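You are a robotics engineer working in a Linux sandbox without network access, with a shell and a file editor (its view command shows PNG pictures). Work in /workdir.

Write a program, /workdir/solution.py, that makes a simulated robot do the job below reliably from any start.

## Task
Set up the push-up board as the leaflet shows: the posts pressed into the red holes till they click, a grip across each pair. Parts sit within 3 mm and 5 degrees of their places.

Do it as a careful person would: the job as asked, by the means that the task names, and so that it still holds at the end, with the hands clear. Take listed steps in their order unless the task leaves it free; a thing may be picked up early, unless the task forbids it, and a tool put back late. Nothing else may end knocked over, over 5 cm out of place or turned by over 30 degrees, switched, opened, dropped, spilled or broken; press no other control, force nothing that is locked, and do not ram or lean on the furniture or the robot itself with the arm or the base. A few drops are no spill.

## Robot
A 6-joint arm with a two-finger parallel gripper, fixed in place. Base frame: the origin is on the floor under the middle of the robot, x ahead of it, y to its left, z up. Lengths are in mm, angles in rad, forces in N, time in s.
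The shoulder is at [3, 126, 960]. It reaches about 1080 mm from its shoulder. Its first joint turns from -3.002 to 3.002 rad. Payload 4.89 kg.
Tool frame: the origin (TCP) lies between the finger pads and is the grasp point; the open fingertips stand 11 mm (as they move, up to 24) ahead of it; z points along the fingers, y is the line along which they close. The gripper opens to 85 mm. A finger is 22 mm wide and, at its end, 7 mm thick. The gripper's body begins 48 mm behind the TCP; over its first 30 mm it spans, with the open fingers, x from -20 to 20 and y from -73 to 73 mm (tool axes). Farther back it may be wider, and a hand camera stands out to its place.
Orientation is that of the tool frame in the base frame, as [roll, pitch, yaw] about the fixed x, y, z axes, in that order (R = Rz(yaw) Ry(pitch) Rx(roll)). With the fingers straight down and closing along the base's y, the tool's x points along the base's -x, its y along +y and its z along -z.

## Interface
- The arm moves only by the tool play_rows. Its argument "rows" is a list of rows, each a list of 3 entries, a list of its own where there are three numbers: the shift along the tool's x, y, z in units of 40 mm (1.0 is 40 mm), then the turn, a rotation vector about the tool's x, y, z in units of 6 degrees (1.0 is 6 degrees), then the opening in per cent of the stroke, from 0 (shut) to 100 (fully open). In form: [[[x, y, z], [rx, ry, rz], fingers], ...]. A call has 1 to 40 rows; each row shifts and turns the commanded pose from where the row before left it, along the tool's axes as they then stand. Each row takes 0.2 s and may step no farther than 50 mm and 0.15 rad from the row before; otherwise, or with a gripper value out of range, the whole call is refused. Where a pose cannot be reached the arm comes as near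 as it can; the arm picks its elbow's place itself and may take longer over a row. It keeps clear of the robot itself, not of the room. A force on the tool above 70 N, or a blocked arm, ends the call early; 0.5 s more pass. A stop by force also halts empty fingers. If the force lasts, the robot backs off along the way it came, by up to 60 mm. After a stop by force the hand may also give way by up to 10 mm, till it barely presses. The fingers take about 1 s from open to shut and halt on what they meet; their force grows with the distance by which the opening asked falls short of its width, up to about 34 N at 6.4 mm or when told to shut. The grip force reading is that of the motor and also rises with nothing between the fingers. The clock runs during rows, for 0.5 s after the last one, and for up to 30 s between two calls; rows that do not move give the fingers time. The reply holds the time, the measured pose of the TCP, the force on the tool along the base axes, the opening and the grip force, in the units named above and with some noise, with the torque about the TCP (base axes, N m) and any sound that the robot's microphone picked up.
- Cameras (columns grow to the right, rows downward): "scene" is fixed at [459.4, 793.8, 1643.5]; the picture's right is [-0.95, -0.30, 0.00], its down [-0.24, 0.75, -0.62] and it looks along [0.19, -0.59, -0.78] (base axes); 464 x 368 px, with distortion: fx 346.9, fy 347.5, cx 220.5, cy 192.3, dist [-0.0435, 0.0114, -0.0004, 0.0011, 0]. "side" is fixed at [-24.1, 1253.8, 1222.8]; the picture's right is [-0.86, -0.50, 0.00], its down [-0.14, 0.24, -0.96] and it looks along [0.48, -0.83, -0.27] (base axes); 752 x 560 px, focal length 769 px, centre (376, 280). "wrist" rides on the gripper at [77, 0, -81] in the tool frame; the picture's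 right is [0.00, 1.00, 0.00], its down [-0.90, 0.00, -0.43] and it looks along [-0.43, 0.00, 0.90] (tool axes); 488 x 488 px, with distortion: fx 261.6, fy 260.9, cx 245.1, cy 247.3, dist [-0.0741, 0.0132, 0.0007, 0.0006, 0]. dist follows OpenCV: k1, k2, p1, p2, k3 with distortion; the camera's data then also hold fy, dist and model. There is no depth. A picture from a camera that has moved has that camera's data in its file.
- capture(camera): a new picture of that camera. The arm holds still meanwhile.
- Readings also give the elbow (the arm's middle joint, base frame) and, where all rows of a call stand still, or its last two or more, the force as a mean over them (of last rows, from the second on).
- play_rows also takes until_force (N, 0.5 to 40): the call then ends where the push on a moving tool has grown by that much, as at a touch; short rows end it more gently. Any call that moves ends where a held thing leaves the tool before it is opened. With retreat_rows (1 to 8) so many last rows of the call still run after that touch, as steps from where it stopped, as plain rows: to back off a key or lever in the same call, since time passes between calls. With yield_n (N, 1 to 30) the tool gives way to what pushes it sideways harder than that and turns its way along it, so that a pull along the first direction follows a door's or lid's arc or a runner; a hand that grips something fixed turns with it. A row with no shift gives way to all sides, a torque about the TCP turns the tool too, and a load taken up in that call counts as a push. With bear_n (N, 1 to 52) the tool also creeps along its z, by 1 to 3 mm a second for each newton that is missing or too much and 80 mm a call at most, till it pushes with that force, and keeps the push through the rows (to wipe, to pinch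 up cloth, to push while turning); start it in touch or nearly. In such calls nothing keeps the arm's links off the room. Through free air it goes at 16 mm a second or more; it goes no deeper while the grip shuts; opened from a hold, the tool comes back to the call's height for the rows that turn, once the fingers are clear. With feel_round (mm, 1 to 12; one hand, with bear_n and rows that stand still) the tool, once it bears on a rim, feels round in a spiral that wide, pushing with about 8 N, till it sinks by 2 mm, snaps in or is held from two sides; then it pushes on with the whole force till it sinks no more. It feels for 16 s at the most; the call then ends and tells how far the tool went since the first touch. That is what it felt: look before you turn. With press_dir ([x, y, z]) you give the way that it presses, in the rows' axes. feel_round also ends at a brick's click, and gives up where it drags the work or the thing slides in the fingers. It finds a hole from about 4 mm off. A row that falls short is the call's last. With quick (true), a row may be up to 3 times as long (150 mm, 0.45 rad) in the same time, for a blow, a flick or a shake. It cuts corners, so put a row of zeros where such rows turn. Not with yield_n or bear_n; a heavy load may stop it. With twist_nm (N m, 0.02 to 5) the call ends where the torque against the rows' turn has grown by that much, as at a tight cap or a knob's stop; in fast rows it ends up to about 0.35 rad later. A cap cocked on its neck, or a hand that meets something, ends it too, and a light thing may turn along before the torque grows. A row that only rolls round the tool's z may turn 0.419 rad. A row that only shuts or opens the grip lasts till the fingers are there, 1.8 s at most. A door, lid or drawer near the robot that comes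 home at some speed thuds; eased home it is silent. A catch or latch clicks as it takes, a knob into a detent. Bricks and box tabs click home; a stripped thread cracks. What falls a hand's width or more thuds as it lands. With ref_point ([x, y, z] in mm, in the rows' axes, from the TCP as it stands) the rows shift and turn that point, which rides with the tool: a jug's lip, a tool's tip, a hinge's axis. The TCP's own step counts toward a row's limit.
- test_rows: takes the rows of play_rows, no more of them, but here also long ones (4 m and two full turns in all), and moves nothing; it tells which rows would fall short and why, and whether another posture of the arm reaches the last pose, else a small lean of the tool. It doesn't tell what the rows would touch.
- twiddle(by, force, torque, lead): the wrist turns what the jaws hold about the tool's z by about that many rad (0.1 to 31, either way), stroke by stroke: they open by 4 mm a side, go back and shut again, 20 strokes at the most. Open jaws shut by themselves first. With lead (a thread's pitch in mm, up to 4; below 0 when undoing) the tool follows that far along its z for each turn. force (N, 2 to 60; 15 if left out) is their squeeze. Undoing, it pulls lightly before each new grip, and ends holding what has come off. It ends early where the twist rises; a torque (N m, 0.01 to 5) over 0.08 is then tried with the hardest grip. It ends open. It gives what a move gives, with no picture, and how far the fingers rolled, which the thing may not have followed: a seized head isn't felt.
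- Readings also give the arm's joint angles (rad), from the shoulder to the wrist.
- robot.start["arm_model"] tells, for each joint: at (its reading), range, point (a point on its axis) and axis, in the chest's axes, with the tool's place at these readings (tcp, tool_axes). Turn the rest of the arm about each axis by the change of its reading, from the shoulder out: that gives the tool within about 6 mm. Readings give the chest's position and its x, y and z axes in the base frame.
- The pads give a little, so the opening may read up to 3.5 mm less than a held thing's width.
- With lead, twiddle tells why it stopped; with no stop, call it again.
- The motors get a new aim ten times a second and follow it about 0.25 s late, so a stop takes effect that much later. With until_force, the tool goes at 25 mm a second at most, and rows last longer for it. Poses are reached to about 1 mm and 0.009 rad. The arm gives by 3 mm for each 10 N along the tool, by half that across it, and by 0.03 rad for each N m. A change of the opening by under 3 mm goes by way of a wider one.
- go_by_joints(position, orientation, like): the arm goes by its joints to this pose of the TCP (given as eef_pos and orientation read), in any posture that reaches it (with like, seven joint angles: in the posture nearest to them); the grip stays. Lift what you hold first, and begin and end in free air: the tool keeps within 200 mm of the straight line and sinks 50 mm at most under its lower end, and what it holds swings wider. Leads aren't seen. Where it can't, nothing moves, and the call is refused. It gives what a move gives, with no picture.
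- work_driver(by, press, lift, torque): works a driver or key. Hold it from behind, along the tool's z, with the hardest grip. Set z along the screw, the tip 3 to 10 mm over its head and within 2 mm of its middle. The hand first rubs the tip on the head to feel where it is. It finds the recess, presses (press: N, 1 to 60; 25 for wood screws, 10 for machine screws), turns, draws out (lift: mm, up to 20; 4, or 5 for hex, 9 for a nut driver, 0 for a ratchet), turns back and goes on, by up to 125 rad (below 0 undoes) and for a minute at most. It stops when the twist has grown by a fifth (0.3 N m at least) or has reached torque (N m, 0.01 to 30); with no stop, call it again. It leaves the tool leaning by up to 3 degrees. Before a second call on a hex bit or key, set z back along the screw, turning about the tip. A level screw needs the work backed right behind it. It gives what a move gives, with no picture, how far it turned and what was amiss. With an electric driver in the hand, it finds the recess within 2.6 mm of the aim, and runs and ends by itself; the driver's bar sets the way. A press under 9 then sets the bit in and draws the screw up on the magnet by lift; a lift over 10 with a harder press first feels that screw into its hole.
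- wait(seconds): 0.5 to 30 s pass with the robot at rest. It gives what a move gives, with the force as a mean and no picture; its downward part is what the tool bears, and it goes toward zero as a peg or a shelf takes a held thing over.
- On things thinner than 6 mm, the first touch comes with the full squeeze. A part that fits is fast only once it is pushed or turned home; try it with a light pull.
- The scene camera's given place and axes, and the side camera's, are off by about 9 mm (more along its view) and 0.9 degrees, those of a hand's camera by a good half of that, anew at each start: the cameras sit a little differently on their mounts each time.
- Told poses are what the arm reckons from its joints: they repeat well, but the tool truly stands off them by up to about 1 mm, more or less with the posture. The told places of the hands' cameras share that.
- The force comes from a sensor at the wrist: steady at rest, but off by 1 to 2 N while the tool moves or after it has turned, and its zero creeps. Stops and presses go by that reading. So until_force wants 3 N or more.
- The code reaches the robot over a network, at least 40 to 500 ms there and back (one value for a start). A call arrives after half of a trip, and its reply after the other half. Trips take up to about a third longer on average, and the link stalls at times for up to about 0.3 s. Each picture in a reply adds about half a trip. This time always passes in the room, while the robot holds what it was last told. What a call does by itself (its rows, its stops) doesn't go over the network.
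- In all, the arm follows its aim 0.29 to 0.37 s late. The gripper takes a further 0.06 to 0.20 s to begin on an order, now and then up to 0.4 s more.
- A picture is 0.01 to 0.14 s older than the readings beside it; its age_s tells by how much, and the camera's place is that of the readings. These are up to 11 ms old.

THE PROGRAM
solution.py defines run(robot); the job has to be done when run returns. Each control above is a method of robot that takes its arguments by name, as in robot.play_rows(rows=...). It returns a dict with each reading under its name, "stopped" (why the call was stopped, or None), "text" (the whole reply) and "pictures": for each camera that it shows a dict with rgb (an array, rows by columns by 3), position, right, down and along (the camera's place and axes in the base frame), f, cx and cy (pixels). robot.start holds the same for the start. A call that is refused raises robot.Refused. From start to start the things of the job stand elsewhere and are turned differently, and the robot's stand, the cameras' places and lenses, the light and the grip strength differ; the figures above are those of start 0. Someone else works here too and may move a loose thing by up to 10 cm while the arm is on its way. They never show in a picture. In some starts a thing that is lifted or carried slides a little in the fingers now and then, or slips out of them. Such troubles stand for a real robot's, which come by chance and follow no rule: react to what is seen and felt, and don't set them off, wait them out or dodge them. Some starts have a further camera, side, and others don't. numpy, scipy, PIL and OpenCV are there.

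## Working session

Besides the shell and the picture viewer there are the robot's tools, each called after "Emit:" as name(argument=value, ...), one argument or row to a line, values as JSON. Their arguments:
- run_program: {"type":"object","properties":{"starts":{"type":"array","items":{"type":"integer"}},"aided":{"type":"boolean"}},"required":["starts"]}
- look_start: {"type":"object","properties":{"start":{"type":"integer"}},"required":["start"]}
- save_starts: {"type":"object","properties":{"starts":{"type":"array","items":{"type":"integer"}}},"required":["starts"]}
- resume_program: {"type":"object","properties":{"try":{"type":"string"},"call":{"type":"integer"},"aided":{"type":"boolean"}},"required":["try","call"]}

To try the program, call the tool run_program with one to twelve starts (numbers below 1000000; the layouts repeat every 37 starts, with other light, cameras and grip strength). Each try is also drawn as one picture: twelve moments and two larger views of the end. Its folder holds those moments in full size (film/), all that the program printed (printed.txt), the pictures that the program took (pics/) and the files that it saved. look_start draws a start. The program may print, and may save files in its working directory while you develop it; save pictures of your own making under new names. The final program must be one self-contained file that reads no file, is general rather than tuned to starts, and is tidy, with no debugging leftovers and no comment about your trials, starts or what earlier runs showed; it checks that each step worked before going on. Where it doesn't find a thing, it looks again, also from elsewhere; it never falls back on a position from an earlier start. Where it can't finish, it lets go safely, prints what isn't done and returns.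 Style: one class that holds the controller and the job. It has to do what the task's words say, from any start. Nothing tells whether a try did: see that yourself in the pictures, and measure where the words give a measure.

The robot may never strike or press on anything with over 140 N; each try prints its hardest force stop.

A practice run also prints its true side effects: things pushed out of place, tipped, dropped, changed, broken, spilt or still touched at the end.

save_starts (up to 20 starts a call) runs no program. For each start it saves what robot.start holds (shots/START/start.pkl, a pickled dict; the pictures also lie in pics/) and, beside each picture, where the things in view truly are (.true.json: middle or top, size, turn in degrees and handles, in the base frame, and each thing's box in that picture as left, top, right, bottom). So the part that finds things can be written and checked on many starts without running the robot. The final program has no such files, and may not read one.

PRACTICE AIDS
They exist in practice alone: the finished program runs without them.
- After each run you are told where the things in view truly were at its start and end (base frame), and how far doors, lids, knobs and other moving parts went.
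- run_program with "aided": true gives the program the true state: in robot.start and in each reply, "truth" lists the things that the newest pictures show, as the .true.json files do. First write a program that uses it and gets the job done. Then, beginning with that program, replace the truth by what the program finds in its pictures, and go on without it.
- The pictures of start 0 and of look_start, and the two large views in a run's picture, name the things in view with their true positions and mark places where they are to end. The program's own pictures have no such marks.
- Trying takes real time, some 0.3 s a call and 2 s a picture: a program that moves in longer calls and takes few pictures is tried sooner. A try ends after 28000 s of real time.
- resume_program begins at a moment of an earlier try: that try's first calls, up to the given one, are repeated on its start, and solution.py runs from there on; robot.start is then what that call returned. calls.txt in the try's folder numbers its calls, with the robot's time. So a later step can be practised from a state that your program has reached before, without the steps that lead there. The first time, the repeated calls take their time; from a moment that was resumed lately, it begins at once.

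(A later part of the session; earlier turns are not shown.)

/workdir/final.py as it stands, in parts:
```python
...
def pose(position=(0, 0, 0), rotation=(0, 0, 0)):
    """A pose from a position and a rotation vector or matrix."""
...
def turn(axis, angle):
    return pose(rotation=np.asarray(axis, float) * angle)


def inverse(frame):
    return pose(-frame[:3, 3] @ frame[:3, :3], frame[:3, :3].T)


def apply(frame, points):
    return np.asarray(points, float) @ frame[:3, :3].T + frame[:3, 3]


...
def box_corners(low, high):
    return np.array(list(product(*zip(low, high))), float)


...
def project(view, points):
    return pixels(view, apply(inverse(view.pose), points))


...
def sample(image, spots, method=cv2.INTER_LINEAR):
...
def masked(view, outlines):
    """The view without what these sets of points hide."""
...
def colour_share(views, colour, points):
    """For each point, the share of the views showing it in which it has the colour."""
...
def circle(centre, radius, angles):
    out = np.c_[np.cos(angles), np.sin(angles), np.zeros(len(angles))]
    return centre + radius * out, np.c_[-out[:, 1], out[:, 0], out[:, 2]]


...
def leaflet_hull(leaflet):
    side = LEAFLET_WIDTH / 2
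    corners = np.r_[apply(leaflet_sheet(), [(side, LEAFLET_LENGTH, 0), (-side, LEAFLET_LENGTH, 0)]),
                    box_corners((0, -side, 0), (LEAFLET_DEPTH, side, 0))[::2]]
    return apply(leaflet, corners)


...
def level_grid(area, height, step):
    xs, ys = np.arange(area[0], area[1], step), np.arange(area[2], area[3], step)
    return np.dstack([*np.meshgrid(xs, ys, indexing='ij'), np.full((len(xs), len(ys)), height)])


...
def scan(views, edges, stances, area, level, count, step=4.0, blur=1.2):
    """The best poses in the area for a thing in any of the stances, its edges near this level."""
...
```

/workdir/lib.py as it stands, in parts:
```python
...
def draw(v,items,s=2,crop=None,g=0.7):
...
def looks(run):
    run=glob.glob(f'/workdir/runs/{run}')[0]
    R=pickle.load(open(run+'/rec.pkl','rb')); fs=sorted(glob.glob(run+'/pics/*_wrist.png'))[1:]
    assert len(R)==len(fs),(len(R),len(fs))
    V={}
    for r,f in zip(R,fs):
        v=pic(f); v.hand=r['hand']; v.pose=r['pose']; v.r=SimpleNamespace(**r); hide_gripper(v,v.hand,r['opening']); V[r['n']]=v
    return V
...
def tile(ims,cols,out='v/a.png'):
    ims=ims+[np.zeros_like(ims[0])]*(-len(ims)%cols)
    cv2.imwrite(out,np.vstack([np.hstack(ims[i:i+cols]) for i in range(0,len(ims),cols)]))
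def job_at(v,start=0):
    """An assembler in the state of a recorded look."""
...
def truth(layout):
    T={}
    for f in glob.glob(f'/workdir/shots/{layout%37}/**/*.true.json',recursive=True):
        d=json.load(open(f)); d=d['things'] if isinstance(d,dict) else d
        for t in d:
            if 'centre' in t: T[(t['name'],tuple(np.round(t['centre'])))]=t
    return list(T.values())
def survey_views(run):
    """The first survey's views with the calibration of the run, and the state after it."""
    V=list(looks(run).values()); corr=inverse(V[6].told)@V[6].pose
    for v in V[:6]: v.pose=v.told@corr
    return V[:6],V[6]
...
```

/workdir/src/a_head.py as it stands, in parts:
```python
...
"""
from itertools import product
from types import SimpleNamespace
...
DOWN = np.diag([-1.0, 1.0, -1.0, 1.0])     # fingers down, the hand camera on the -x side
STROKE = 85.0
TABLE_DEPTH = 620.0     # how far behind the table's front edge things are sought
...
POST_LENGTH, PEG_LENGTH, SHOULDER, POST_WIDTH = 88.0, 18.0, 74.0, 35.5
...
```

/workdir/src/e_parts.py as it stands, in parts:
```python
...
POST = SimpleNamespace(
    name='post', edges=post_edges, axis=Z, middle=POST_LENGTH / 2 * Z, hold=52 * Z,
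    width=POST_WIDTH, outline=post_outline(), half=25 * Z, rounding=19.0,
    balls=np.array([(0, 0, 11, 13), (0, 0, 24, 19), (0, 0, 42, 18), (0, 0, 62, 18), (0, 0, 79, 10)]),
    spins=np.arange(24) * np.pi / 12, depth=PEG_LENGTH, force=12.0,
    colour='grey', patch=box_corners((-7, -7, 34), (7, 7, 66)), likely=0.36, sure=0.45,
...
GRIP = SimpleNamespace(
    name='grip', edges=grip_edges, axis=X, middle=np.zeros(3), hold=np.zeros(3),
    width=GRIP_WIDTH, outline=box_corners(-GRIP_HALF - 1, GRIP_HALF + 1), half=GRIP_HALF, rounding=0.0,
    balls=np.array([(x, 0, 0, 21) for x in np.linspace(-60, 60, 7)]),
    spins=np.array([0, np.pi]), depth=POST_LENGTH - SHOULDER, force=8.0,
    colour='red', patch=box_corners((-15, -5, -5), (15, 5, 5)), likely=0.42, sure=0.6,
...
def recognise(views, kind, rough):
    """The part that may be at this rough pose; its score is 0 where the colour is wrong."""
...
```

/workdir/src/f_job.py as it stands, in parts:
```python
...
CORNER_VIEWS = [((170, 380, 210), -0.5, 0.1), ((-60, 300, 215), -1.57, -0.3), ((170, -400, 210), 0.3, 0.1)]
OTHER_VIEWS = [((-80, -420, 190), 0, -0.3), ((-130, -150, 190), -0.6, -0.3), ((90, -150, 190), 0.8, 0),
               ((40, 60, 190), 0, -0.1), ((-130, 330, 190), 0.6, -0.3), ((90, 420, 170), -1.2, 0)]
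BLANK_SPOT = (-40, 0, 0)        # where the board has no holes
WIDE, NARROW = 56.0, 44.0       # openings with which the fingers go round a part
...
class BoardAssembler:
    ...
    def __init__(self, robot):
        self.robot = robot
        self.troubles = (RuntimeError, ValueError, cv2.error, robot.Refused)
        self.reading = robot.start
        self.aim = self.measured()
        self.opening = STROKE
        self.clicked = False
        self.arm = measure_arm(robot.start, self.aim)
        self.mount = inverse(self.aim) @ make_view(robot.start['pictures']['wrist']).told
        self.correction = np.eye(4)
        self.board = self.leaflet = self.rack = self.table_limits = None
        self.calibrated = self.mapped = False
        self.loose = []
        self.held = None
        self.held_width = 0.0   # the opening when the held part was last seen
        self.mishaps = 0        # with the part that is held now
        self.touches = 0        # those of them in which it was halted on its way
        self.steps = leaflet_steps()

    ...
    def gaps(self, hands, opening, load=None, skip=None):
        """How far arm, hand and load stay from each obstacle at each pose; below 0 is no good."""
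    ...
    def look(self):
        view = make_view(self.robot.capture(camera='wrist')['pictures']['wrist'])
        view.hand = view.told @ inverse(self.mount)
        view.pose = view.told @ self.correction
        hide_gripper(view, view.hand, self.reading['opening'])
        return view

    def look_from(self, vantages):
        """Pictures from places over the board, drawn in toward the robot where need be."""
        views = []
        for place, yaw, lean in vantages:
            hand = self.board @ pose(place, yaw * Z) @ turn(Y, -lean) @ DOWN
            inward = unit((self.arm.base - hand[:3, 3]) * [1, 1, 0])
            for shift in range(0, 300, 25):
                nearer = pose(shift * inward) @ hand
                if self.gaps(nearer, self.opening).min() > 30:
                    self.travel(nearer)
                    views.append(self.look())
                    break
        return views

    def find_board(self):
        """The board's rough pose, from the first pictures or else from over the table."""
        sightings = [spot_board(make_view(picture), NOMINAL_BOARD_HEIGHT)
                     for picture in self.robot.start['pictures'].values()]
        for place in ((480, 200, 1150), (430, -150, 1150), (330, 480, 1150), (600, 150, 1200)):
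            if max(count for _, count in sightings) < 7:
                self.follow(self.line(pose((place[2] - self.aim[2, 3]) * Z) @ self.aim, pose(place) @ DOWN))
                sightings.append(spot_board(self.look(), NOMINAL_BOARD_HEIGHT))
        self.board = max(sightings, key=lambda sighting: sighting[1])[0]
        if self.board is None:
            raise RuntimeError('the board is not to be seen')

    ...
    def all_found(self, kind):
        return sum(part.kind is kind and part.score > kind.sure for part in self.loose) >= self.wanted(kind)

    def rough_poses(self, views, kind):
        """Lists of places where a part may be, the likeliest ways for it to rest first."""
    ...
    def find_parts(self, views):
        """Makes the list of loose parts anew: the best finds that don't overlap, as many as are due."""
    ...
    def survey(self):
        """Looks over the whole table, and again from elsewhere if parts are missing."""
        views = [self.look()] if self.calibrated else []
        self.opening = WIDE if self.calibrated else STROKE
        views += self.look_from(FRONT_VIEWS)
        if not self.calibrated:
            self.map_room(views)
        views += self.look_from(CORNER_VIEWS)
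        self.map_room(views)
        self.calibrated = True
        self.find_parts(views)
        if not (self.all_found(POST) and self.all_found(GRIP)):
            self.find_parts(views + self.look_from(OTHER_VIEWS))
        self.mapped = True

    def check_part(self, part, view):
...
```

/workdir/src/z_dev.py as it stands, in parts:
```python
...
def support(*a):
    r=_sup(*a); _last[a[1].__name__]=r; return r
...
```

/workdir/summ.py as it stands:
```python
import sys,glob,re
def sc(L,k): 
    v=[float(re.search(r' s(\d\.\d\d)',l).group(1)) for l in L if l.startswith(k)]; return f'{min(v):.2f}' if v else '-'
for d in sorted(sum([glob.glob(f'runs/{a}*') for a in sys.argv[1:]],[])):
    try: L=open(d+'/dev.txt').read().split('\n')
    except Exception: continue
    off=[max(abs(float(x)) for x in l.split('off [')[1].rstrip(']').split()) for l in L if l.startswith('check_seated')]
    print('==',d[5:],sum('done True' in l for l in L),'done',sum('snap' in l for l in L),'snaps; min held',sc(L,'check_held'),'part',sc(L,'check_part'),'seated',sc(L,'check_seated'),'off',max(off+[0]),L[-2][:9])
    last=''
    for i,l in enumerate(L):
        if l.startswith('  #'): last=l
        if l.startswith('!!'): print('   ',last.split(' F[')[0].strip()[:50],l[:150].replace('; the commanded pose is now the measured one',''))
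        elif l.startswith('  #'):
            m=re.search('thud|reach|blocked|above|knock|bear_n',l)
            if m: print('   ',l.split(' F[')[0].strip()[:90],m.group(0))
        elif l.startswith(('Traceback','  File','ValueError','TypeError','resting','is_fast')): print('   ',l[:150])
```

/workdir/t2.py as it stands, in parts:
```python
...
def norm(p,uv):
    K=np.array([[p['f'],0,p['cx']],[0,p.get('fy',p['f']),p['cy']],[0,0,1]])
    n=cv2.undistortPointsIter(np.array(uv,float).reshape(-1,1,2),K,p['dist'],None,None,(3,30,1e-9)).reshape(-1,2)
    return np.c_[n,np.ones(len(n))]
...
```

View /workdir/v/leaf.png

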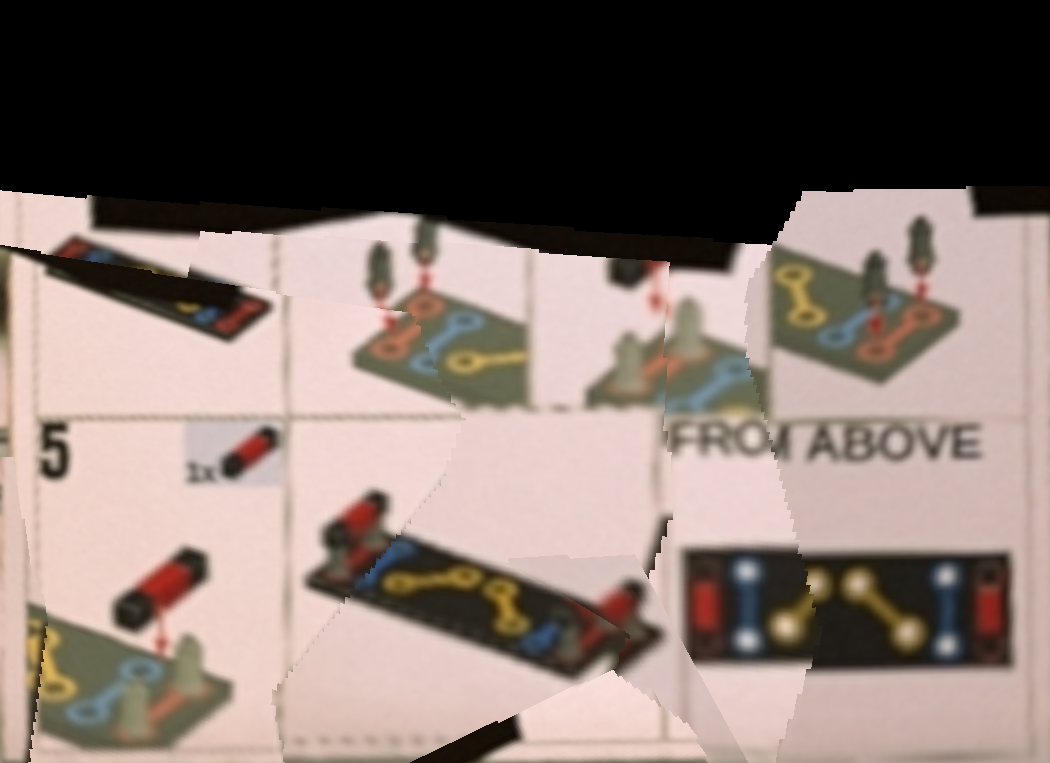

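Emit:
run_program(
  starts=[135,120,144,146,147,113,114,115,118,119,123,124],
)

```text
start 135: the program ran to its end; ended at 317 s after 138 calls; force stops 0; side effects: none; picture: runs/017_start135/film.png
truly, at the start (base frame, mm): handle grip middle [603.0, -347.0, 757.0], turned 107.0 degrees; handle grip middle [607.0, -197.0, 757.0], turned -11.0 degrees; handle post middle [426.0, 272.0, 784.0], turned 150.0 degrees; handle post middle [727.0, 410.0, 784.0], turned 96.0 degrees; handle post middle [558.0, 526.0, 784.0], turned -6.0 degrees; handle post middle [816.0, 497.0, 784.0], turned -141.0 degrees
truly, at the end (base frame, mm): handle grip middle [580.0, 393.0, 836.0], turned -180.0 degrees; handle grip middle [579.0, -93.0, 836.0], turned 0.0 degrees; handle post middle [524.0, -93.0, 790.0], turned 105.0 degrees; handle post middle [634.0, -93.0, 790.0], turned 21.0 degrees; handle post middle [635.0, 393.0, 790.0], turned -6.0 degrees; handle post middle [525.0, 393.0, 790.0], turned -126.0 degrees; push-up board middle [579.0, 150.0, 752.0], turned -90.0 degrees; leaflet middle [839.0, 140.0, 873.0], turned -94.0 degrees
truly, parts that move: light switch rocker turns from -7 (shut) to 7 (open) degrees: 7 at the start, 7 to 7 on the way, 7 at the end
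far right post: the post did not go home
the board is set up

start 120: the program ran to its end; ended at 327 s after 123 calls; force stops 0; side effects: none; picture: runs/017_start120/film.png
truly, at the start (base frame, mm): handle grip middle [615.0, -204.0, 757.0], turned 72.0 degrees; handle grip middle [825.0, -111.0, 757.0], turned -170.0 degrees; handle post middle [466.0, 541.0, 784.0], turned -127.0 degrees; handle post middle [478.0, 451.0, 784.0], turned 101.0 degrees; handle post middle [791.0, 477.0, 784.0], turned -23.0 degrees; handle post middle [654.0, 581.0, 784.0], turned 147.0 degrees
truly, at the end (base frame, mm): handle grip middle [631.0, 443.0, 836.0], turned 180.0 degrees; handle grip middle [630.0, -43.0, 836.0], turned 180.0 degrees; handle post middle [575.0, 443.0, 790.0], turned -142.0 degrees; handle post middle [575.0, -43.0, 790.0], turned 56.0 degrees; handle post middle [685.0, -43.0, 790.0], turned -98.0 degrees; handle post middle [685.0, 443.0, 790.0], turned 87.0 degrees; push-up board middle [630.0, 200.0, 752.0], turned -90.0 degrees; leaflet middle [895.0, 151.0, 873.0], turned -88.0 degrees
truly, parts that move: light switch rocker turns from -7 (shut) to 7 (open) degrees: 7 at the start, 7 to 7 on the way, 7 at the end
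the board is set up

start 144: the program ran to its end; ended at 372 s after 141 calls; force stops 0; side effects: none; picture: runs/017_start144/film.png
truly, at the start (base frame, mm): handle grip middle [798.0, -236.0, 757.0], turned 178.0 degrees; handle grip middle [662.0, -139.0, 757.0], turned 21.0 degrees; handle post middle [433.0, 497.0, 784.0], turned 38.0 degrees; handle post middle [788.0, 491.0, 784.0], turned -99.0 degrees; handle post middle [429.0, 419.0, 784.0], turned -168.0 degrees; handle post middle [644.0, 580.0, 784.0], turned -122.0 degrees; light switch rocker middle [600.0, -436.0, 1143.0], turned to 7.0 degrees (shut -7.0, open 7.0); push-up board middle [580.0, 200.0, 752.0], turned -90.0 degrees
truly, at the end (base frame, mm): handle grip middle [580.0, 443.0, 836.0], turned 179.0 degrees; handle grip middle [579.0, -43.0, 836.0], turned 0.0 degrees; handle post middle [524.0, 443.0, 790.0], turned 22.0 degrees; handle post middle [524.0, -43.0, 790.0], turned -50.0 degrees; handle post middle [634.0, -43.0, 790.0], turned 147.0 degrees; handle post middle [634.0, 443.0, 790.0], turned -121.0 degrees; push-up board middle [579.0, 200.0, 752.0], turned -90.0 degrees; leaflet middle [805.0, 232.0, 873.0], turned -88.0 degrees
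truly, parts that move: light switch rocker turns from -7 (shut) to 7 (open) degrees: 7 at the start, 7 to 7 on the way, 7 at the end
the board is set up

start 146: the program ran to its end; ended at 323 s after 125 calls; force stops 0; side effects: none; picture: runs/017_start146/film.png
truly, at the start (base frame, mm): handle grip middle [532.0, -228.0, 757.0], turned -140.0 degrees; handle grip middle [691.0, -244.0, 757.0], turned -77.0 degrees; handle post middle [431.0, 366.0, 784.0], turned 37.0 degrees; handle post middle [535.0, 538.0, 789.0], turned -90.0 degrees; handle post middle [789.0, 477.0, 784.0], turned -59.0 degrees; handle post middle [818.0, 408.0, 784.0], turned 76.0 degrees; push-up board middle [580.0, 200.0, 752.0], turned -90.0 degrees; leaflet middle [827.0, 70.0, 873.0], turned -85.0 degrees
truly, at the end (base frame, mm): handle grip middle [578.0, -43.0, 836.0], turned 180.0 degrees; handle grip middle [580.0, 443.0, 836.0], turned 0.0 degrees; handle post middle [523.0, -43.0, 790.0], turned -8.0 degrees; handle post middle [634.0, 443.0, 790.0], turned -105.0 degrees; handle post middle [524.0, 443.0, 790.0], turned -103.0 degrees; handle post middle [633.0, -43.0, 790.0], turned 47.0 degrees; push-up board middle [579.0, 200.0, 752.0], turned -90.0 degrees
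truly, parts that move: light switch rocker turns from -7 (shut) to 7 (open) degrees: 7 at the start, 7 to 7 on the way, 7 at the end
the board is set up

start 147: the program ran to its end; ended at 376 s after 143 calls; force stops 0; side effects: none; picture: runs/017_start147/film.png
truly, at the start (base frame, mm): handle grip middle [539.0, -188.0, 757.0], turned -96.0 degrees; handle grip middle [756.0, -266.0, 757.0], turned 151.0 degrees; handle post middle [509.0, 423.0, 784.0], turned -12.0 degrees; handle post middle [532.0, 239.0, 784.0], turned -82.0 degrees; handle post middle [705.0, 488.0, 789.0], turned -90.0 degrees; handle post middle [816.0, 477.0, 784.0], turned 11.0 degrees; push-up board middle [680.0, 150.0, 752.0], turned -90.0 degrees; leaflet middle [910.0, 71.0, 873.0], turned -95.0 degrees
truly, at the end (base frame, mm): handle grip middle [678.0, 393.0, 836.0], turned 0.0 degrees; handle grip middle [680.0, -92.0, 836.0], turned -180.0 degrees; handle post middle [735.0, -93.0, 790.0], turned -56.0 degrees; handle post middle [625.0, -93.0, 790.0], turned -128.0 degrees; handle post middle [734.0, 393.0, 790.0], turned -105.0 degrees; handle post middle [624.0, 393.0, 790.0], turned 41.0 degrees; push-up board middle [680.0, 150.0, 752.0], turned -90.0 degrees; leaflet middle [910.0, 71.0, 873.0], turned -95.0 degrees
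truly, parts that move: light switch rocker turns from -7 (shut) to 7 (open) degrees: 7 at the start, 7 to 7 on the way, 7 at the end
left grip: the grip is not where it was seen
the board is set up

start 113: the program ran to its end; ended at 386 s after 176 calls; force stops 0; side effects: none; picture: runs/017_start113/film.png
truly, at the start (base frame, mm): handle grip middle [882.0, -328.0, 757.0], turned -147.0 degrees; handle grip middle [716.0, -209.0, 757.0], turned -6.0 degrees; handle post middle [539.0, 222.0, 784.0], turned -176.0 degrees; handle post middle [681.0, 528.0, 784.0], turned 68.0 degrees; handle post middle [837.0, 446.0, 784.0], turned -137.0 degrees; handle post middle [549.0, 527.0, 784.0], turned -6.0 degrees
truly, at the end (base frame, mm): handle grip middle [681.0, 393.0, 836.0], turned -180.0 degrees; handle grip middle [680.0, -93.0, 836.0], turned 0.0 degrees; handle post middle [625.0, -93.0, 790.0], turned 139.0 degrees; handle post middle [625.0, 393.0, 790.0], turned 68.0 degrees; handle post middle [735.0, -93.0, 790.0], turned -137.0 degrees; handle post middle [735.0, 393.0, 790.0], turned -21.0 degrees; push-up board middle [680.0, 150.0, 752.0], turned -90.0 degrees; leaflet middle [942.0, 139.0, 873.0], turned -89.0 degrees
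truly, parts that move: light switch rocker turns from -7 (shut) to 7 (open) degrees: 7 at the start, 7 to 7 on the way, 7 at the end
left grip: the grip is not where it was seen
left grip: the grip was halted on its way
right grip: the grip slipped out of the fingers
the board is set up

start 114: the program ran to its end; ended at 586 s after 190 calls; force stops 0; side effects: none; picture: runs/017_start114/film.png
truly, at the start (base frame, mm): handle grip middle [489.0, -141.0, 757.0], turned 123.0 degrees; handle grip middle [642.0, -181.0, 757.0], turned 61.0 degrees; handle post middle [380.0, 620.0, 784.0], turned -118.0 degrees; handle post middle [376.0, 409.0, 784.0], turned 70.0 degrees; handle post middle [808.0, 435.0, 784.0], turned -177.0 degrees; handle post middle [551.0, 631.0, 784.0], turned -177.0 degrees; leaflet middle [796.0, 124.0, 873.0], turned -93.0 degrees; push-up board middle [530.0, 250.0, 752.0], turned -90.0 degrees; light switch rocker middle [550.0, -386.0, 1143.0], turned to 7.0 degrees (shut -7.0, open 7.0)
truly, at the end (base frame, mm): handle grip middle [489.0, -141.0, 757.0], turned 123.0 degrees; handle grip middle [530.0, 493.0, 836.0], turned -180.0 degrees; handle post middle [585.0, 493.0, 790.0], turned -147.0 degrees; handle post middle [585.0, 7.0, 790.0], turned 18.0 degrees; handle post middle [808.0, 435.0, 784.0], turned -177.0 degrees; handle post middle [475.0, 493.0, 790.0], turned 138.0 degrees; push-up board middle [530.0, 250.0, 752.0], turned -90.0 degrees
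truly, parts that move: light switch rocker turns from -7 (shut) to 7 (open) degrees: 7 at the start, 7 to 7 on the way, 7 at the end
left grip: the grip slipped out of the fingers
far right post: the post has slid in the fingers
near right post: no loose post is to be seen
near right post: no loose post is to be seen
near right post: no loose post is to be seen
not done: near right post, right grip

start 115: the program ran to its end; ended at 359 s after 141 calls; force stops 0; side effects: none; picture: runs/017_start115/film.png
truly, at the start (base frame, mm): handle grip middle [529.0, -298.0, 757.0], turned -104.0 degrees; handle grip middle [680.0, -364.0, 757.0], turned 121.0 degrees; handle post middle [474.0, 170.0, 784.0], turned 108.0 degrees; handle post middle [800.0, 407.0, 784.0], turned -159.0 degrees; handle post middle [468.0, 374.0, 784.0], turned -136.0 degrees; handle post middle [707.0, 474.0, 784.0], turned 138.0 degrees; push-up board middle [630.0, 100.0, 752.0], turned -90.0 degrees; leaflet middle [877.0, 112.0, 873.0], turned -90.0 degrees
truly, at the end (base frame, mm): handle grip middle [630.0, -141.0, 836.0], turned 0.0 degrees; handle grip middle [630.0, 345.0, 836.0], turned -180.0 degrees; handle post middle [574.0, -141.0, 790.0], turned 77.0 degrees; handle post middle [574.0, 345.0, 790.0], turned -159.0 degrees; handle post middle [684.0, -141.0, 790.0], turned 161.0 degrees; handle post middle [684.0, 345.0, 790.0], turned 118.0 degrees; push-up board middle [629.0, 102.0, 752.0], turned -90.0 degrees; leaflet middle [877.0, 112.0, 873.0], turned -90.0 degrees
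truly, parts that move: light switch rocker turns from -7 (shut) to 7 (open) degrees: 7 at the start, 7 to 7 on the way, 7 at the end
left grip: the grip was halted on its way
far right post: the post has slid in the fingers
far right post: the post has slid in the fingers
near right post: the post has slid in the fingers
the board is set up

start 118: the program ran to its end; ended at 328 s after 133 calls; force stops 0; side effects: none; picture: runs/017_start118/film.png
truly, at the start (base frame, mm): handle grip middle [565.0, -286.0, 757.0], turned 149.0 degrees; handle grip middle [724.0, -245.0, 757.0], turned -134.0 degrees; handle post middle [578.0, 534.0, 784.0], turned 112.0 degrees; handle post middle [532.0, 394.0, 784.0], turned -8.0 degrees; handle post middle [960.0, 358.0, 784.0], turned -59.0 degrees; handle post middle [734.0, 524.0, 784.0], turned -113.0 degrees; push-up board middle [680.0, 150.0, 752.0], turned -90.0 degrees
truly, at the end (base frame, mm): handle grip middle [680.0, 393.0, 836.0], turned 180.0 degrees; handle grip middle [679.0, -93.0, 836.0], turned -180.0 degrees; handle post middle [734.0, 393.0, 790.0], turned 96.0 degrees; handle post middle [734.0, -93.0, 790.0], turned -51.0 degrees; handle post middle [624.0, -93.0, 790.0], turned -74.0 degrees; handle post middle [624.0, 393.0, 790.0], turned -116.0 degrees; push-up board middle [679.0, 150.0, 752.0], turned -90.0 degrees
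truly, parts that move: light switch rocker turns from -7 (shut) to 7 (open) degrees: 7 at the start, 7 to 7 on the way, 7 at the end
near left post: the post has slid in the fingers
the board is set up

start 119: the program ran to its end; ended at 388 s after 139 calls; force stops 0; side effects: none; picture: runs/017_start119/film.png
truly, at the start (base frame, mm): handle grip middle [547.0, -272.0, 757.0], turned 0.0 degrees; handle grip middle [604.0, -185.0, 757.0], turned -177.0 degrees; handle post middle [515.0, 488.0, 789.0], turned -90.0 degrees; handle post middle [837.0, 510.0, 784.0], turned -165.0 degrees; handle post middle [486.0, 372.0, 784.0], turned -127.0 degrees; handle post middle [453.0, 442.0, 784.0], turned 99.0 degrees
truly, at the end (base frame, mm): handle grip middle [630.0, 393.0, 836.0], turned 0.0 degrees; handle grip middle [630.0, -93.0, 836.0], turned -180.0 degrees; handle post middle [685.0, 393.0, 790.0], turned -105.0 degrees; handle post middle [574.0, -93.0, 790.0], turned -166.0 degrees; handle post middle [684.0, -93.0, 790.0], turned -172.0 degrees; handle post middle [575.0, 393.0, 790.0], turned 54.0 degrees; push-up board middle [630.0, 150.0, 752.0], turned -90.0 degrees; leaflet middle [901.0, 255.0, 873.0], turned -89.0 degrees
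the board is set up

start 123: the program ran to its end; ended at 354 s after 149 calls; force stops 0; side effects: none; picture: runs/017_start123/film.png
truly, at the start (base frame, mm): handle grip middle [538.0, -240.0, 757.0], turned 63.0 degrees; handle grip middle [688.0, -217.0, 757.0], turned -56.0 degrees; handle post middle [453.0, 558.0, 784.0], turned 1.0 degrees; handle post middle [487.0, 408.0, 784.0], turned -85.0 degrees; handle post middle [531.0, 582.0, 784.0], turned 115.0 degrees; handle post middle [852.0, 490.0, 784.0], turned 56.0 degrees; push-up board middle [630.0, 200.0, 752.0], turned -90.0 degrees; leaflet middle [879.0, 196.0, 873.0], turned -94.0 degrees
truly, at the end (base frame, mm): handle grip middle [629.0, 443.0, 836.0], turned 180.0 degrees; handle grip middle [628.0, -43.0, 836.0], turned 0.0 degrees; handle post middle [575.0, 443.0, 790.0], turned -15.0 degrees; handle post middle [574.0, -43.0, 790.0], turned -131.0 degrees; handle post middle [685.0, 443.0, 790.0], turned 101.0 degrees; handle post middle [684.0, -43.0, 790.0], turned 22.0 degrees; push-up board middle [629.0, 200.0, 752.0], turned -90.0 degrees; leaflet middle [879.0, 196.0, 873.0], turned -94.0 degrees
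truly, parts that move: light switch rocker turns from -7 (shut) to 7 (open) degrees: 7 at the start, 7 to 7 on the way, 7 at the end
left grip: the grip is not where it was seen
the board is set up

start 124: the program ran to its end; ended at 392 s after 135 calls; force stops 0; side effects: none; picture: runs/017_start124/film.png
truly, at the start (base frame, mm): handle grip middle [572.0, -288.0, 757.0], turned 167.0 degrees; handle grip middle [800.0, -276.0, 757.0], turned 57.0 degrees; handle post middle [533.0, 369.0, 784.0], turned 94.0 degrees; handle post middle [623.0, 480.0, 784.0], turned -34.0 degrees; handle post middle [911.0, 375.0, 784.0], turned 60.0 degrees; handle post middle [533.0, 248.0, 784.0], turned 61.0 degrees; push-up board middle [680.0, 100.0, 752.0], turned -90.0 degrees; leaflet middle [931.0, 99.0, 873.0], turned -94.0 degrees
truly, at the end (base frame, mm): handle grip middle [680.0, 342.0, 836.0], turned 180.0 degrees; handle grip middle [680.0, -143.0, 836.0], turned 0.0 degrees; handle post middle [624.0, 343.0, 790.0], turned 79.0 degrees; handle post middle [734.0, 343.0, 790.0], turned -49.0 degrees; handle post middle [735.0, -143.0, 790.0], turned 61.0 degrees; handle post middle [625.0, -143.0, 790.0], turned 15.0 degrees; push-up board middle [679.0, 100.0, 752.0], turned -90.0 degrees; leaflet middle [931.0, 99.0, 873.0], turned -94.0 degrees
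truly, parts that move: light switch rocker turns from -7 (shut) to 7 (open) degrees: 7 at the start, 7 to 7 on the way, 7 at the end
the board is set up
```

```bash
cd /workdir && python3 summ.py 017 && grep -n 'find_parts\|map_room\|!!' runs/017_start114/dev.txt | cut -c1-420
```

```text
== 017_start113 6 done 4 snaps; min held 0.47 part 0.59 seated 0.62 off 1.1 cpu 68.17
    #48 capture !! left grip: the grip is not where it was seen grip [ 888.3 -324.5  757. ] ax[0.83 0.55 0.  ] s0.08
    #75 t178.2 n8 {'until_force': 6} [772.6, -134.0, 8 !! left grip: the grip was halted on its way 
    #138 t317.9 n8 {'until_force': 6} [706.5, -178.7,  !! right grip: the grip slipped out of the fingers 
== 017_start114 4 done 3 snaps; min held 0.45 part 0.52 seated 0.60 off 2.5 cpu 325.3
    #51 t131.9 n8 {'until_force': 6} [640.1, -147.2, 8 !! left grip: the grip slipped out of the fingers 
    #115 t344.2 n8 {'until_force': 6} [557.5, 112.7, 8 !! far right post: the post has slid in the fingers 
    #127 capture !! near right post: no loose post is to be seen post [585.2   7.7 788.5] ax[-0.01  0.01  1.  ] s0.64
    #157 capture !! near right post: no loose post is to be seen post [458.9  88.1 771.1] ax[ 0.51 -0.78 -0.36] s0.22
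    #185 capture !! near right post: no loose post is to be seen post [640.4 419.6 766.5] ax[-0.01 -0.99  0.11] s0.18
== 017_start115 6 done 4 snaps; min held 0.38 part 0.61 seated 0.60 off 2.4 cpu 35.71
    #53 t142.9 n8 {'until_force': 6} [682.0, -247.1, 7 !! left grip: the grip was halted on its way 
    #79 t214.1 n8 {'until_force': 6} [510.7, 306.8, 80 !! far right post: the post has slid in the fingers 
    #84 t224.8 n8 {'until_force': 6} [557.5, 242.2, 83 !! far right post: the post has slid in the fingers 
    #108 t284.0 n8 {'until_force': 6} [575.0, 91.5, 82 !! near right post: the post has slid in the fingers 
== 017_start118 6 done 4 snaps; min held 0.48 part 0.50 seated 0.54 off 2.0 cpu 35.64
    #36 t93.1 n8 {'until_force': 6} [685.2, 465.8, 826 !! near left post: the post has slid in the fingers 
== 017_start119 6 done 4 snaps; min held 0.34 part 0.52 seated 0.55 off 2.0 cpu 127.3
== 017_start120 6 done 4 snaps; min held 0.39 part 0.60 seated 0.61 off 2.0 cpu 30.16
== 017_start123 6 done 4 snaps; min held 0.51 part 0.50 seated 0.55 off 2.5 cpu 54.43
    #48 capture !! left grip: the grip is not where it was seen grip [ 535.  -245.5  756.7] ax[0.45 0.89 0.  ] s0.24
== 017_start124 6 done 4 snaps; min held 0.36 part 0.57 seated 0.59 off 1.7 cpu 134.1
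== 017_start135 6 done 4 snaps; min held 0.42 part 0.60 seated 0.60 off 2.0 cpu 29.76
    is_fast [0.0s] False
    #90 t223.8 n5 {'until_force': 6} [635.3, -92.1, 82 !! far right post: the post did not go home 
== 017_start144 6 done 4 snaps; min held 0.53 part 0.56 seated 0.57 off 1.3 cpu 145.2
== 017_start146 6 done 4 snaps; min held 0.41 part 0.62 seated 0.61 off 2.2 cpu 33.55
== 017_start147 6 done 4 snaps; min held 0.43 part 0.60 seated 0.58 off 2.2 cpu 60.97
    #47 capture !! left grip: the grip is not where it was seen grip [ 751.2 -264.6  756.2] ax[ 0.88 -0.48 -0.01] s0.17
13:map_room [2.2s] board [529.6 251.3 764.6] rv[ 0.   0.  -0.1] leaflet [798. 124. 741.] lim [ 330. -401.  653.] corr [ 3.2  2.8 -7.2]
23:map_room [2.9s] board [529.9 250.4 763.7] rv[ 0.   0.  -0.1] leaflet [796. 123. 740.] lim [ 330. -400.  652.] corr [ 2.   2.4 -6.2]
24:find_parts [11.8s] grip [ 642.  -180.1  755.9] ax[0.48 0.88 0.01] s0.82 | grip [ 488.5 -139.9  756.8] ax[ 0.55 -0.84 -0.  ] s0.81 | post [807.9 435.4 782.6] ax[-0.01  0.    1.  ] s0.63 | post [375.8 409.6 782.7] ax[-0.  0.  1.] s0.61 | post [551.6 631.2 781.4] ax[-0.  0.  1.] s0.60 | post [380.4 620.1 782.8] ax[ 0.01 -0.    1.  ] s0.48
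92:!! left grip: the grip slipped out of the fingers 
119:map_room [3.9s] board [529.7 250.5 763.7] rv[ 0.  0. -0.] leaflet [797. 124. 740.] lim [ 330. -394.  652.] corr [ 2.   2.4 -6.2]
120:find_parts [48.9s] grip [ 649.1 -166.   756.1] ax[0.39 0.92 0.  ] s0.84 | grip [ 488.5 -140.2  756.2] ax[ 0.55 -0.84  0.  ] s0.80 | post [375.6 409.7 783. ] ax[0. 0. 1.] s0.61
139:find_parts [75.6s] grip [ 649.1 -166.1  755.8] ax[0.39 0.92 0.  ] s0.83 | grip [ 488.6 -140.   756.4] ax[ 0.55 -0.84  0.  ] s0.79 | post [375.7 409.8 782.8] ax[0. 0. 1.] s0.62
191:!! far right post: the post has slid in the fingers 
212:!! near right post: no loose post is to be seen post [585.2   7.7 788.5] ax[-0.01  0.01  1.  ] s0.64
238:map_room [3.6s] board [529.7 250.3 763.7] rv[ 0.  0. -0.] leaflet [795. 124. 740.] lim [ 330. -400.  652.] corr [ 2.   2.4 -6.2]
239:find_parts [32.6s] grip [ 488.7 -140.4  756. ] ax[ 0.55 -0.84 -0.  ] s0.83
258:find_parts [57.7s] grip [ 488.6 -139.9  756.7] ax[ 0.55 -0.84 -0.01] s0.82
259:!! near right post: no loose post is to be seen post [458.9  88.1 771.1] ax[ 0.51 -0.78 -0.36] s0.22
283:map_room [3.2s] board [529.6 250.3 763.7] rv[ 0.   0.  -0.1] leaflet [796. 123. 740.] lim [ 330. -400.  652.] corr [ 2.   2.4 -6.2]
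284:find_parts [24.2s] grip [ 488.3 -140.   757.1] ax[ 0.55 -0.84  0.  ] s0.78
303:find_parts [45.0s] grip [ 488.4 -139.9  757.2] ax[ 0.55 -0.84  0.  ] s0.79
304:!! near right post: no loose post is to be seen post [640.4 419.6 766.5] ax[-0.01 -0.99  0.11] s0.18
```

```bash
cd /workdir && cat > t28.py <<'E'
from lib import *
V=looks('017_start114'); ks=list(V)
print(ks)
P=pose((808,435,740))
sets={'first':ks[:6]}
sel=[k for k in ks if 52<=k<=70]; sets['second']=sel[:8]
for name,K in sets.items():
    L=V[ks[7]].r.leaflet; corr=inverse(V[ks[7]].told)@V[ks[7]].pose
    vs=[]
    for k in K:
        v=V[k]; v.pose=v.told@corr; vs.append(masked(v,[leaflet_hull(L)]))
    print(name,K)
    for k,v in zip(K,vs): print(k,np.round(support([v],post_edges,P,Z),2),colour_share([v],'grey',apply(P,POST.patch)).mean())
    p=recognise(vs,POST,P); print(p.score,p.frame[:3,3], colour_share(vs,'grey',apply(P,POST.patch)))
    lim=V[ks[7]].r.limits; whole=(lim[0],lim[0]+620,lim[1],lim[2])
    print([r[:2,3].round().tolist() for r in scan(vs,post_edges,[pose(742*Z)],whole,786,14,step=3.0)])
    if name=='second':
        tile([draw(v,[(post_edges,P)],1,None) for v in vs],4)
E
python3 t28.py
```

```text
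[2, 4, 6, 8, 10, 12, 14, 16, 18, 25, 30, 32, 34, 39, 44, 46, 48, 56, 58, 60, 62, 64, 66, 68, 70, 72, 74, 76, 78, 80, 82, 84, 86, 99, 104, 106, 108, 118, 122, 127, 131, 133, 135, 137, 139, 141, 143, 145, 147, 149, 151, 153, 155, 157, 159, 161, 163, 165, 167, 169, 171, 173, 175, 177, 179, 181, 183, 185, 188, 190]
first [2, 4, 6, 8, 10, 12]
2 [ 0.42 14.  ] --
4 [0. 0.] --
6 [ 0.39 66.  ] 1.0
8 [ 0.51 83.  ] 1.0
10 [ 0.46 80.  ] 1.0
12 [ 0.21 12.  ] --
0.6240036886250467 [808.23222674 435.30563761 738.47333779] [1. 1. 1. 1. 1. 1. 1. 1.]
[[549.0, 629.0], [804.0, 437.0], [381.0, 620.0], [375.0, 410.0], [471.0, 497.0], [489.0, 143.0], [477.0, 587.0], [420.0, 587.0], [489.0, 398.0], [510.0, -178.0], [504.0, 362.0], [453.0, -97.0], [495.0, 356.0], [762.0, 329.0]]
second [56, 58, 60, 62, 64, 66, 68, 70]
56 [0. 0.] --
58 [ 0.53 25.  ] 1.0
60 [0. 0.] --
62 [0. 0.] --
64 [0. 0.] --
66 [ 0.24 27.  ] --
68 [ 0.23 18.  ] --
70 [0. 0.] --
0.0 [808. 435. 740.] [-- -- -- -- 1.0 -- -- --]
[[477.0, 494.0], [585.0, 491.0], [375.0, 410.0], [807.0, 434.0], [792.0, 449.0], [639.0, -184.0], [651.0, -154.0], [483.0, 593.0], [831.0, 407.0], [501.0, 365.0], [579.0, 212.0], [627.0, -214.0], [420.0, 590.0], [750.0, 464.0]]
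```

View /workdir/v/a.png

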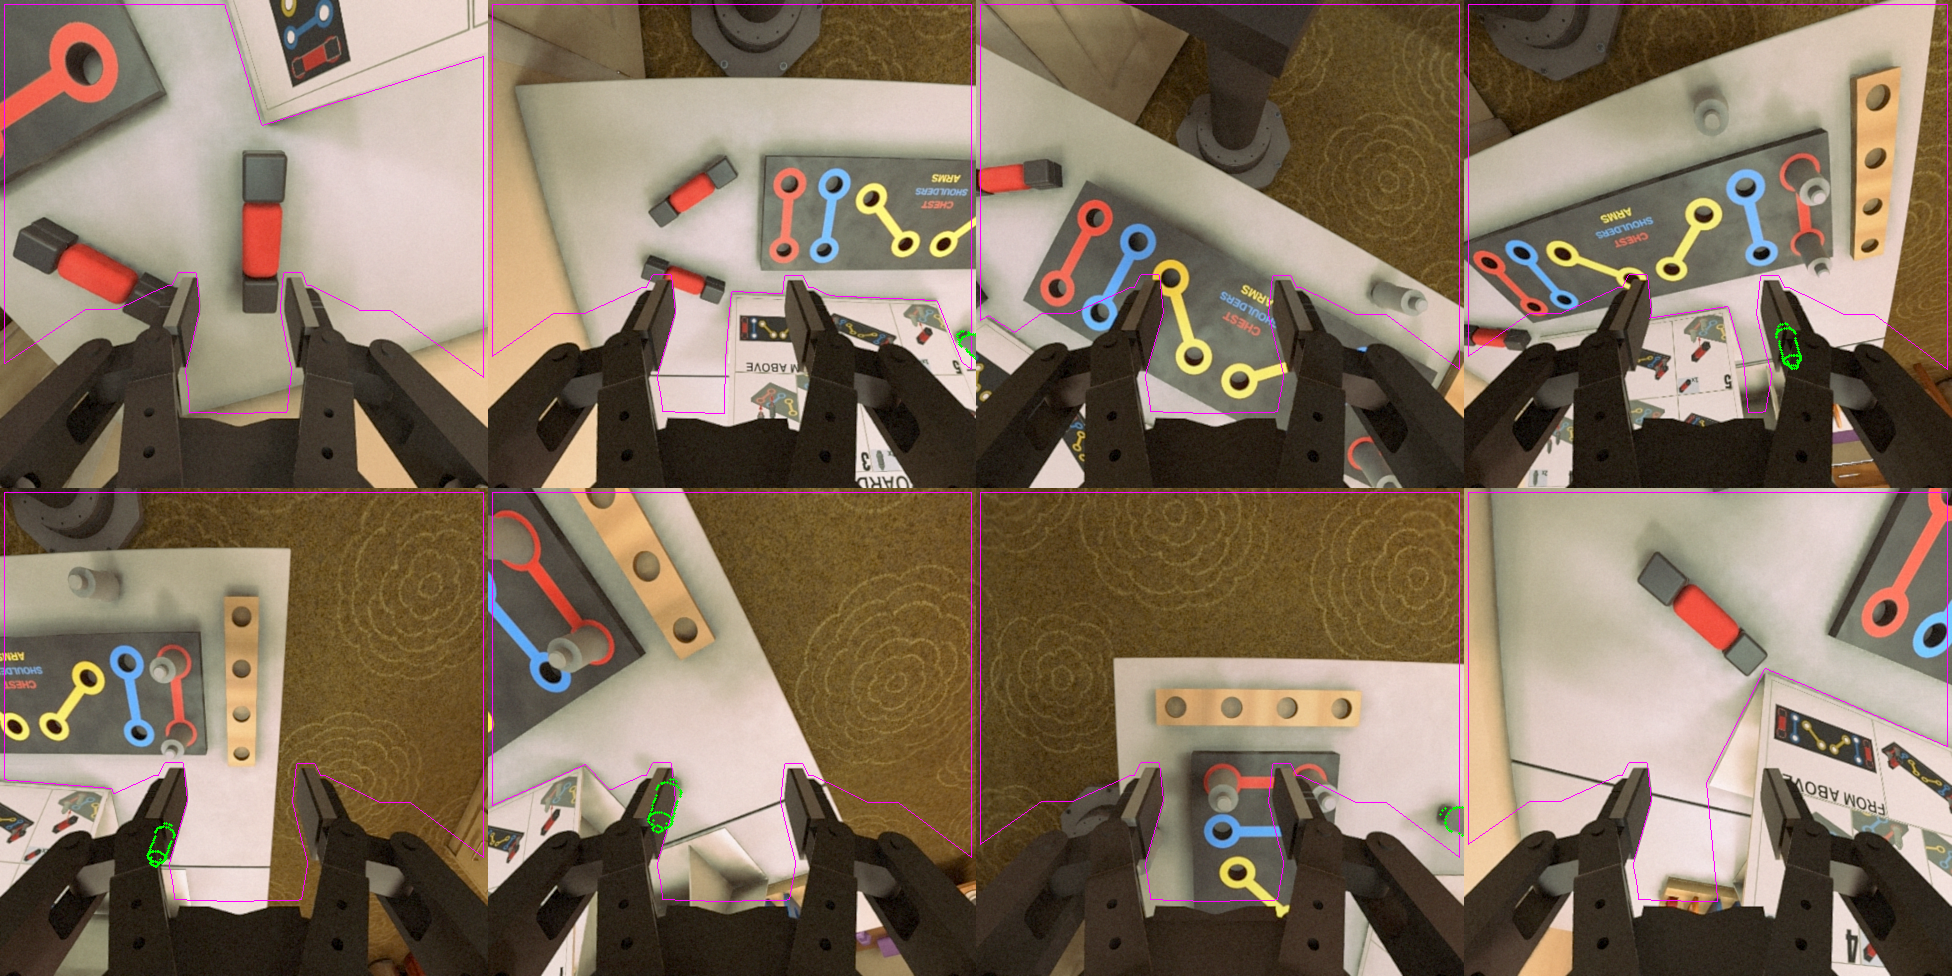

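```bash
cd /workdir && python3 - <<'E'
def sub(a,b,f='src/f_job.py'):
    s=open(f).read(); assert s.count(a)==1,(f,a,s.count(a)); open(f,'w').write(s.replace(a,b))
sub('''OTHER_VIEWS = [((-80, -420, 190), 0, -0.3), ((-130, -150, 190), -0.6, -0.3), ((90, -150, 190), 0.8, 0),
               ((40, 60, 190), 0, -0.1), ((-130, 330, 190), 0.6, -0.3), ((90, 420, 170), -1.2, 0)]
''','')
sub('''    def look_from(self, vantages):
        """Pictures from places over the board, drawn in toward the robot where need be."""
        views = []
        for place, yaw, lean in vantages:
            hand = self.board @ pose(place, yaw * Z) @ turn(Y, -lean) @ DOWN
''','''    def hand_at(self, place, yaw, lean):
        return self.board @ pose(place, yaw * Z) @ turn(Y, -lean) @ DOWN

    def look_from(self, vantages):
        """Pictures from places over the board, drawn in toward the robot where need be."""
        views = []
        for vantage in vantages:
            hand = self.hand_at(*vantage)
''')
sub('''    def find_board(self):''','''    def new_vantages(self, views, count):
        """Places to look from that show the most of what the views so far have missed."""
        front, low, high = self.table_limits
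        spots = level_grid((front + 30, front + TABLE_DEPTH, low + 30, high), self.table_height, 35).reshape(-1, 3)
        points = spots[:, None] + box_corners((-15, -15, 0), (15, 15, POST_LENGTH))

        def sight(view, camera):
            """How well the view, were it taken from there, would show a part on each spot."""
            moved = masked(SimpleNamespace(**{**vars(view), 'pose': camera}), [leaflet_hull(self.leaflet)])
            shown = sample(moved.free, project(moved, points), cv2.INTER_NEAREST).mean(1)
            return shown ** 2 * np.interp(np.linalg.norm(spots - camera[:3, 3], axis=1), (330, 650), (0.8, 0))

        missed = np.prod([1 - sight(view, view.pose) for view in views], 0)
        draws = self.random.uniform((-150, -520, 170, -np.pi, -0.4), (280, 420, 290, np.pi, 0.4), (1200, 5))
        vantages = [(draw[:3], *draw[3:]) for draw in draws]
        hands = np.array([self.hand_at(*vantage) for vantage in vantages])
        roomy = np.flatnonzero(self.gaps(hands, STROKE).min(1) > 40)
        sights = np.array([sight(views[-1], hand @ self.mount) for hand in hands[roomy]])
        chosen = []
        for _ in range(count):
            best = (sights @ missed ** 2).argmax()
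            missed *= 1 - sights[best]
            chosen.append(vantages[roomy[best]])
        return sorted(chosen, key=lambda vantage: vantage[0][1])

    def find_board(self):''')
sub('''        views = [self.look()] if self.calibrated else []
        self.opening = WIDE if self.calibrated else STROKE
''','''        views = [self.look()] if self.calibrated else []
        self.opening = STROKE
''')
sub('''        self.find_parts(views)
        if not (self.all_found(POST) and self.all_found(GRIP)):
            self.find_parts(views + self.look_from(OTHER_VIEWS))
        self.mapped = True
''','''        for count in (3, 5):
            views += self.look_from(self.new_vantages(views, count))
            self.find_parts(views)
            if self.all_found(POST) and self.all_found(GRIP):
                break
        self.mapped = True
''')
sub('''        self.loose = []
        for kind in (GRIP, POST):
            others, finds = self.loose, []
            searches = self.rough_poses(views, kind)
''','''        before, self.loose = self.loose, []
        for kind in (GRIP, POST):
            others, finds = self.loose, []
            searches = chain([[part.frame for part in before if part.kind is kind]], self.rough_poses(views, kind))
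''')
sub("from itertools import product","from itertools import chain, product",'src/a_head.py')
sub("        self.reading = robot.start\n","        self.random = np.random.default_rng(0)\n        self.reading = robot.start\n")
E
cat > t29.py <<'E'
from lib import *
import sys
ims=[]
for run in ('017_start114','017_start119','017_start124','017_start144','017_start113','017_start115'):
    V,v=survey_views(run); n=int(run.split('start')[1])%37
    J=job_at(v,n); J.loose=[]
    t=time.time(); ch=J.new_vantages(V,3); print(run,round(time.time()-t,1),[(p.round().tolist(),round(y,1),round(l,1)) for p,y,l in ch])
    front,low,high=J.table_limits
    g=level_grid((front+30,front+TABLE_DEPTH,low+30,high),J.table_height,10); spots=g.reshape(-1,3)
    points = spots[:, None] + box_corners((-15, -15, 0), (15, 15, POST_LENGTH))
    def sight(view,camera):
        moved = masked(SimpleNamespace(**{**vars(view), 'pose': camera}), [leaflet_hull(J.leaflet)])
        shown = sample(moved.free, project(moved, points), cv2.INTER_NEAREST).mean(1)
        return shown ** 2 * np.interp(np.linalg.norm(spots - camera[:3, 3], axis=1), (330, 650), (0.8, 0))
    m=np.prod([1-sight(w,w.pose) for w in V],0); m2=m*np.prod([1-sight(V[-1],J.hand_at(*c)@J.mount) for c in ch],0)
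    for mm in (m,m2):
        im=cv2.resize(np.dstack([(255*(1-mm)).reshape(g.shape[:2]).astype(np.uint8)]*3),None,fx=3,fy=3,interpolation=cv2.INTER_NEAREST)
        def px(p): return (int((p[1]-low-30)*0.3),int((p[0]-front-30)*0.3))
        for k in range(37):
            b=[t for t in truth(k) if 'board' in t['name']]
            if not b: continue
            for t in truth(k):
                if 'handle' in t['name']: cv2.circle(im,px(np.array(t['centre'])-b[0]['centre']+J.board[:3,3]),2,(0,0,255) if 'post' in t['name'] else (255,0,0),-1)
        cv2.polylines(im,[cv2.convexHull(np.int32([px(p) for p in leaflet_hull(J.leaflet)]))],True,(0,200,0))
        ims.append(cv2.resize(im,(310,180)))
tile(ims,4)
E
python3 t29.py
```

```text
Traceback (most recent call last):
  File "/workdir/t29.py", line 6, in <module>
    J=job_at(v,n); J.loose=[]
  File "/workdir/lib.py", line 45, in job_at
    J=BoardAssembler(SimpleNamespace(start=st)); r=v.r
  File "<string>", line 23, in __init__
AttributeError: 'types.SimpleNamespace' object has no attribute 'Refused'
```

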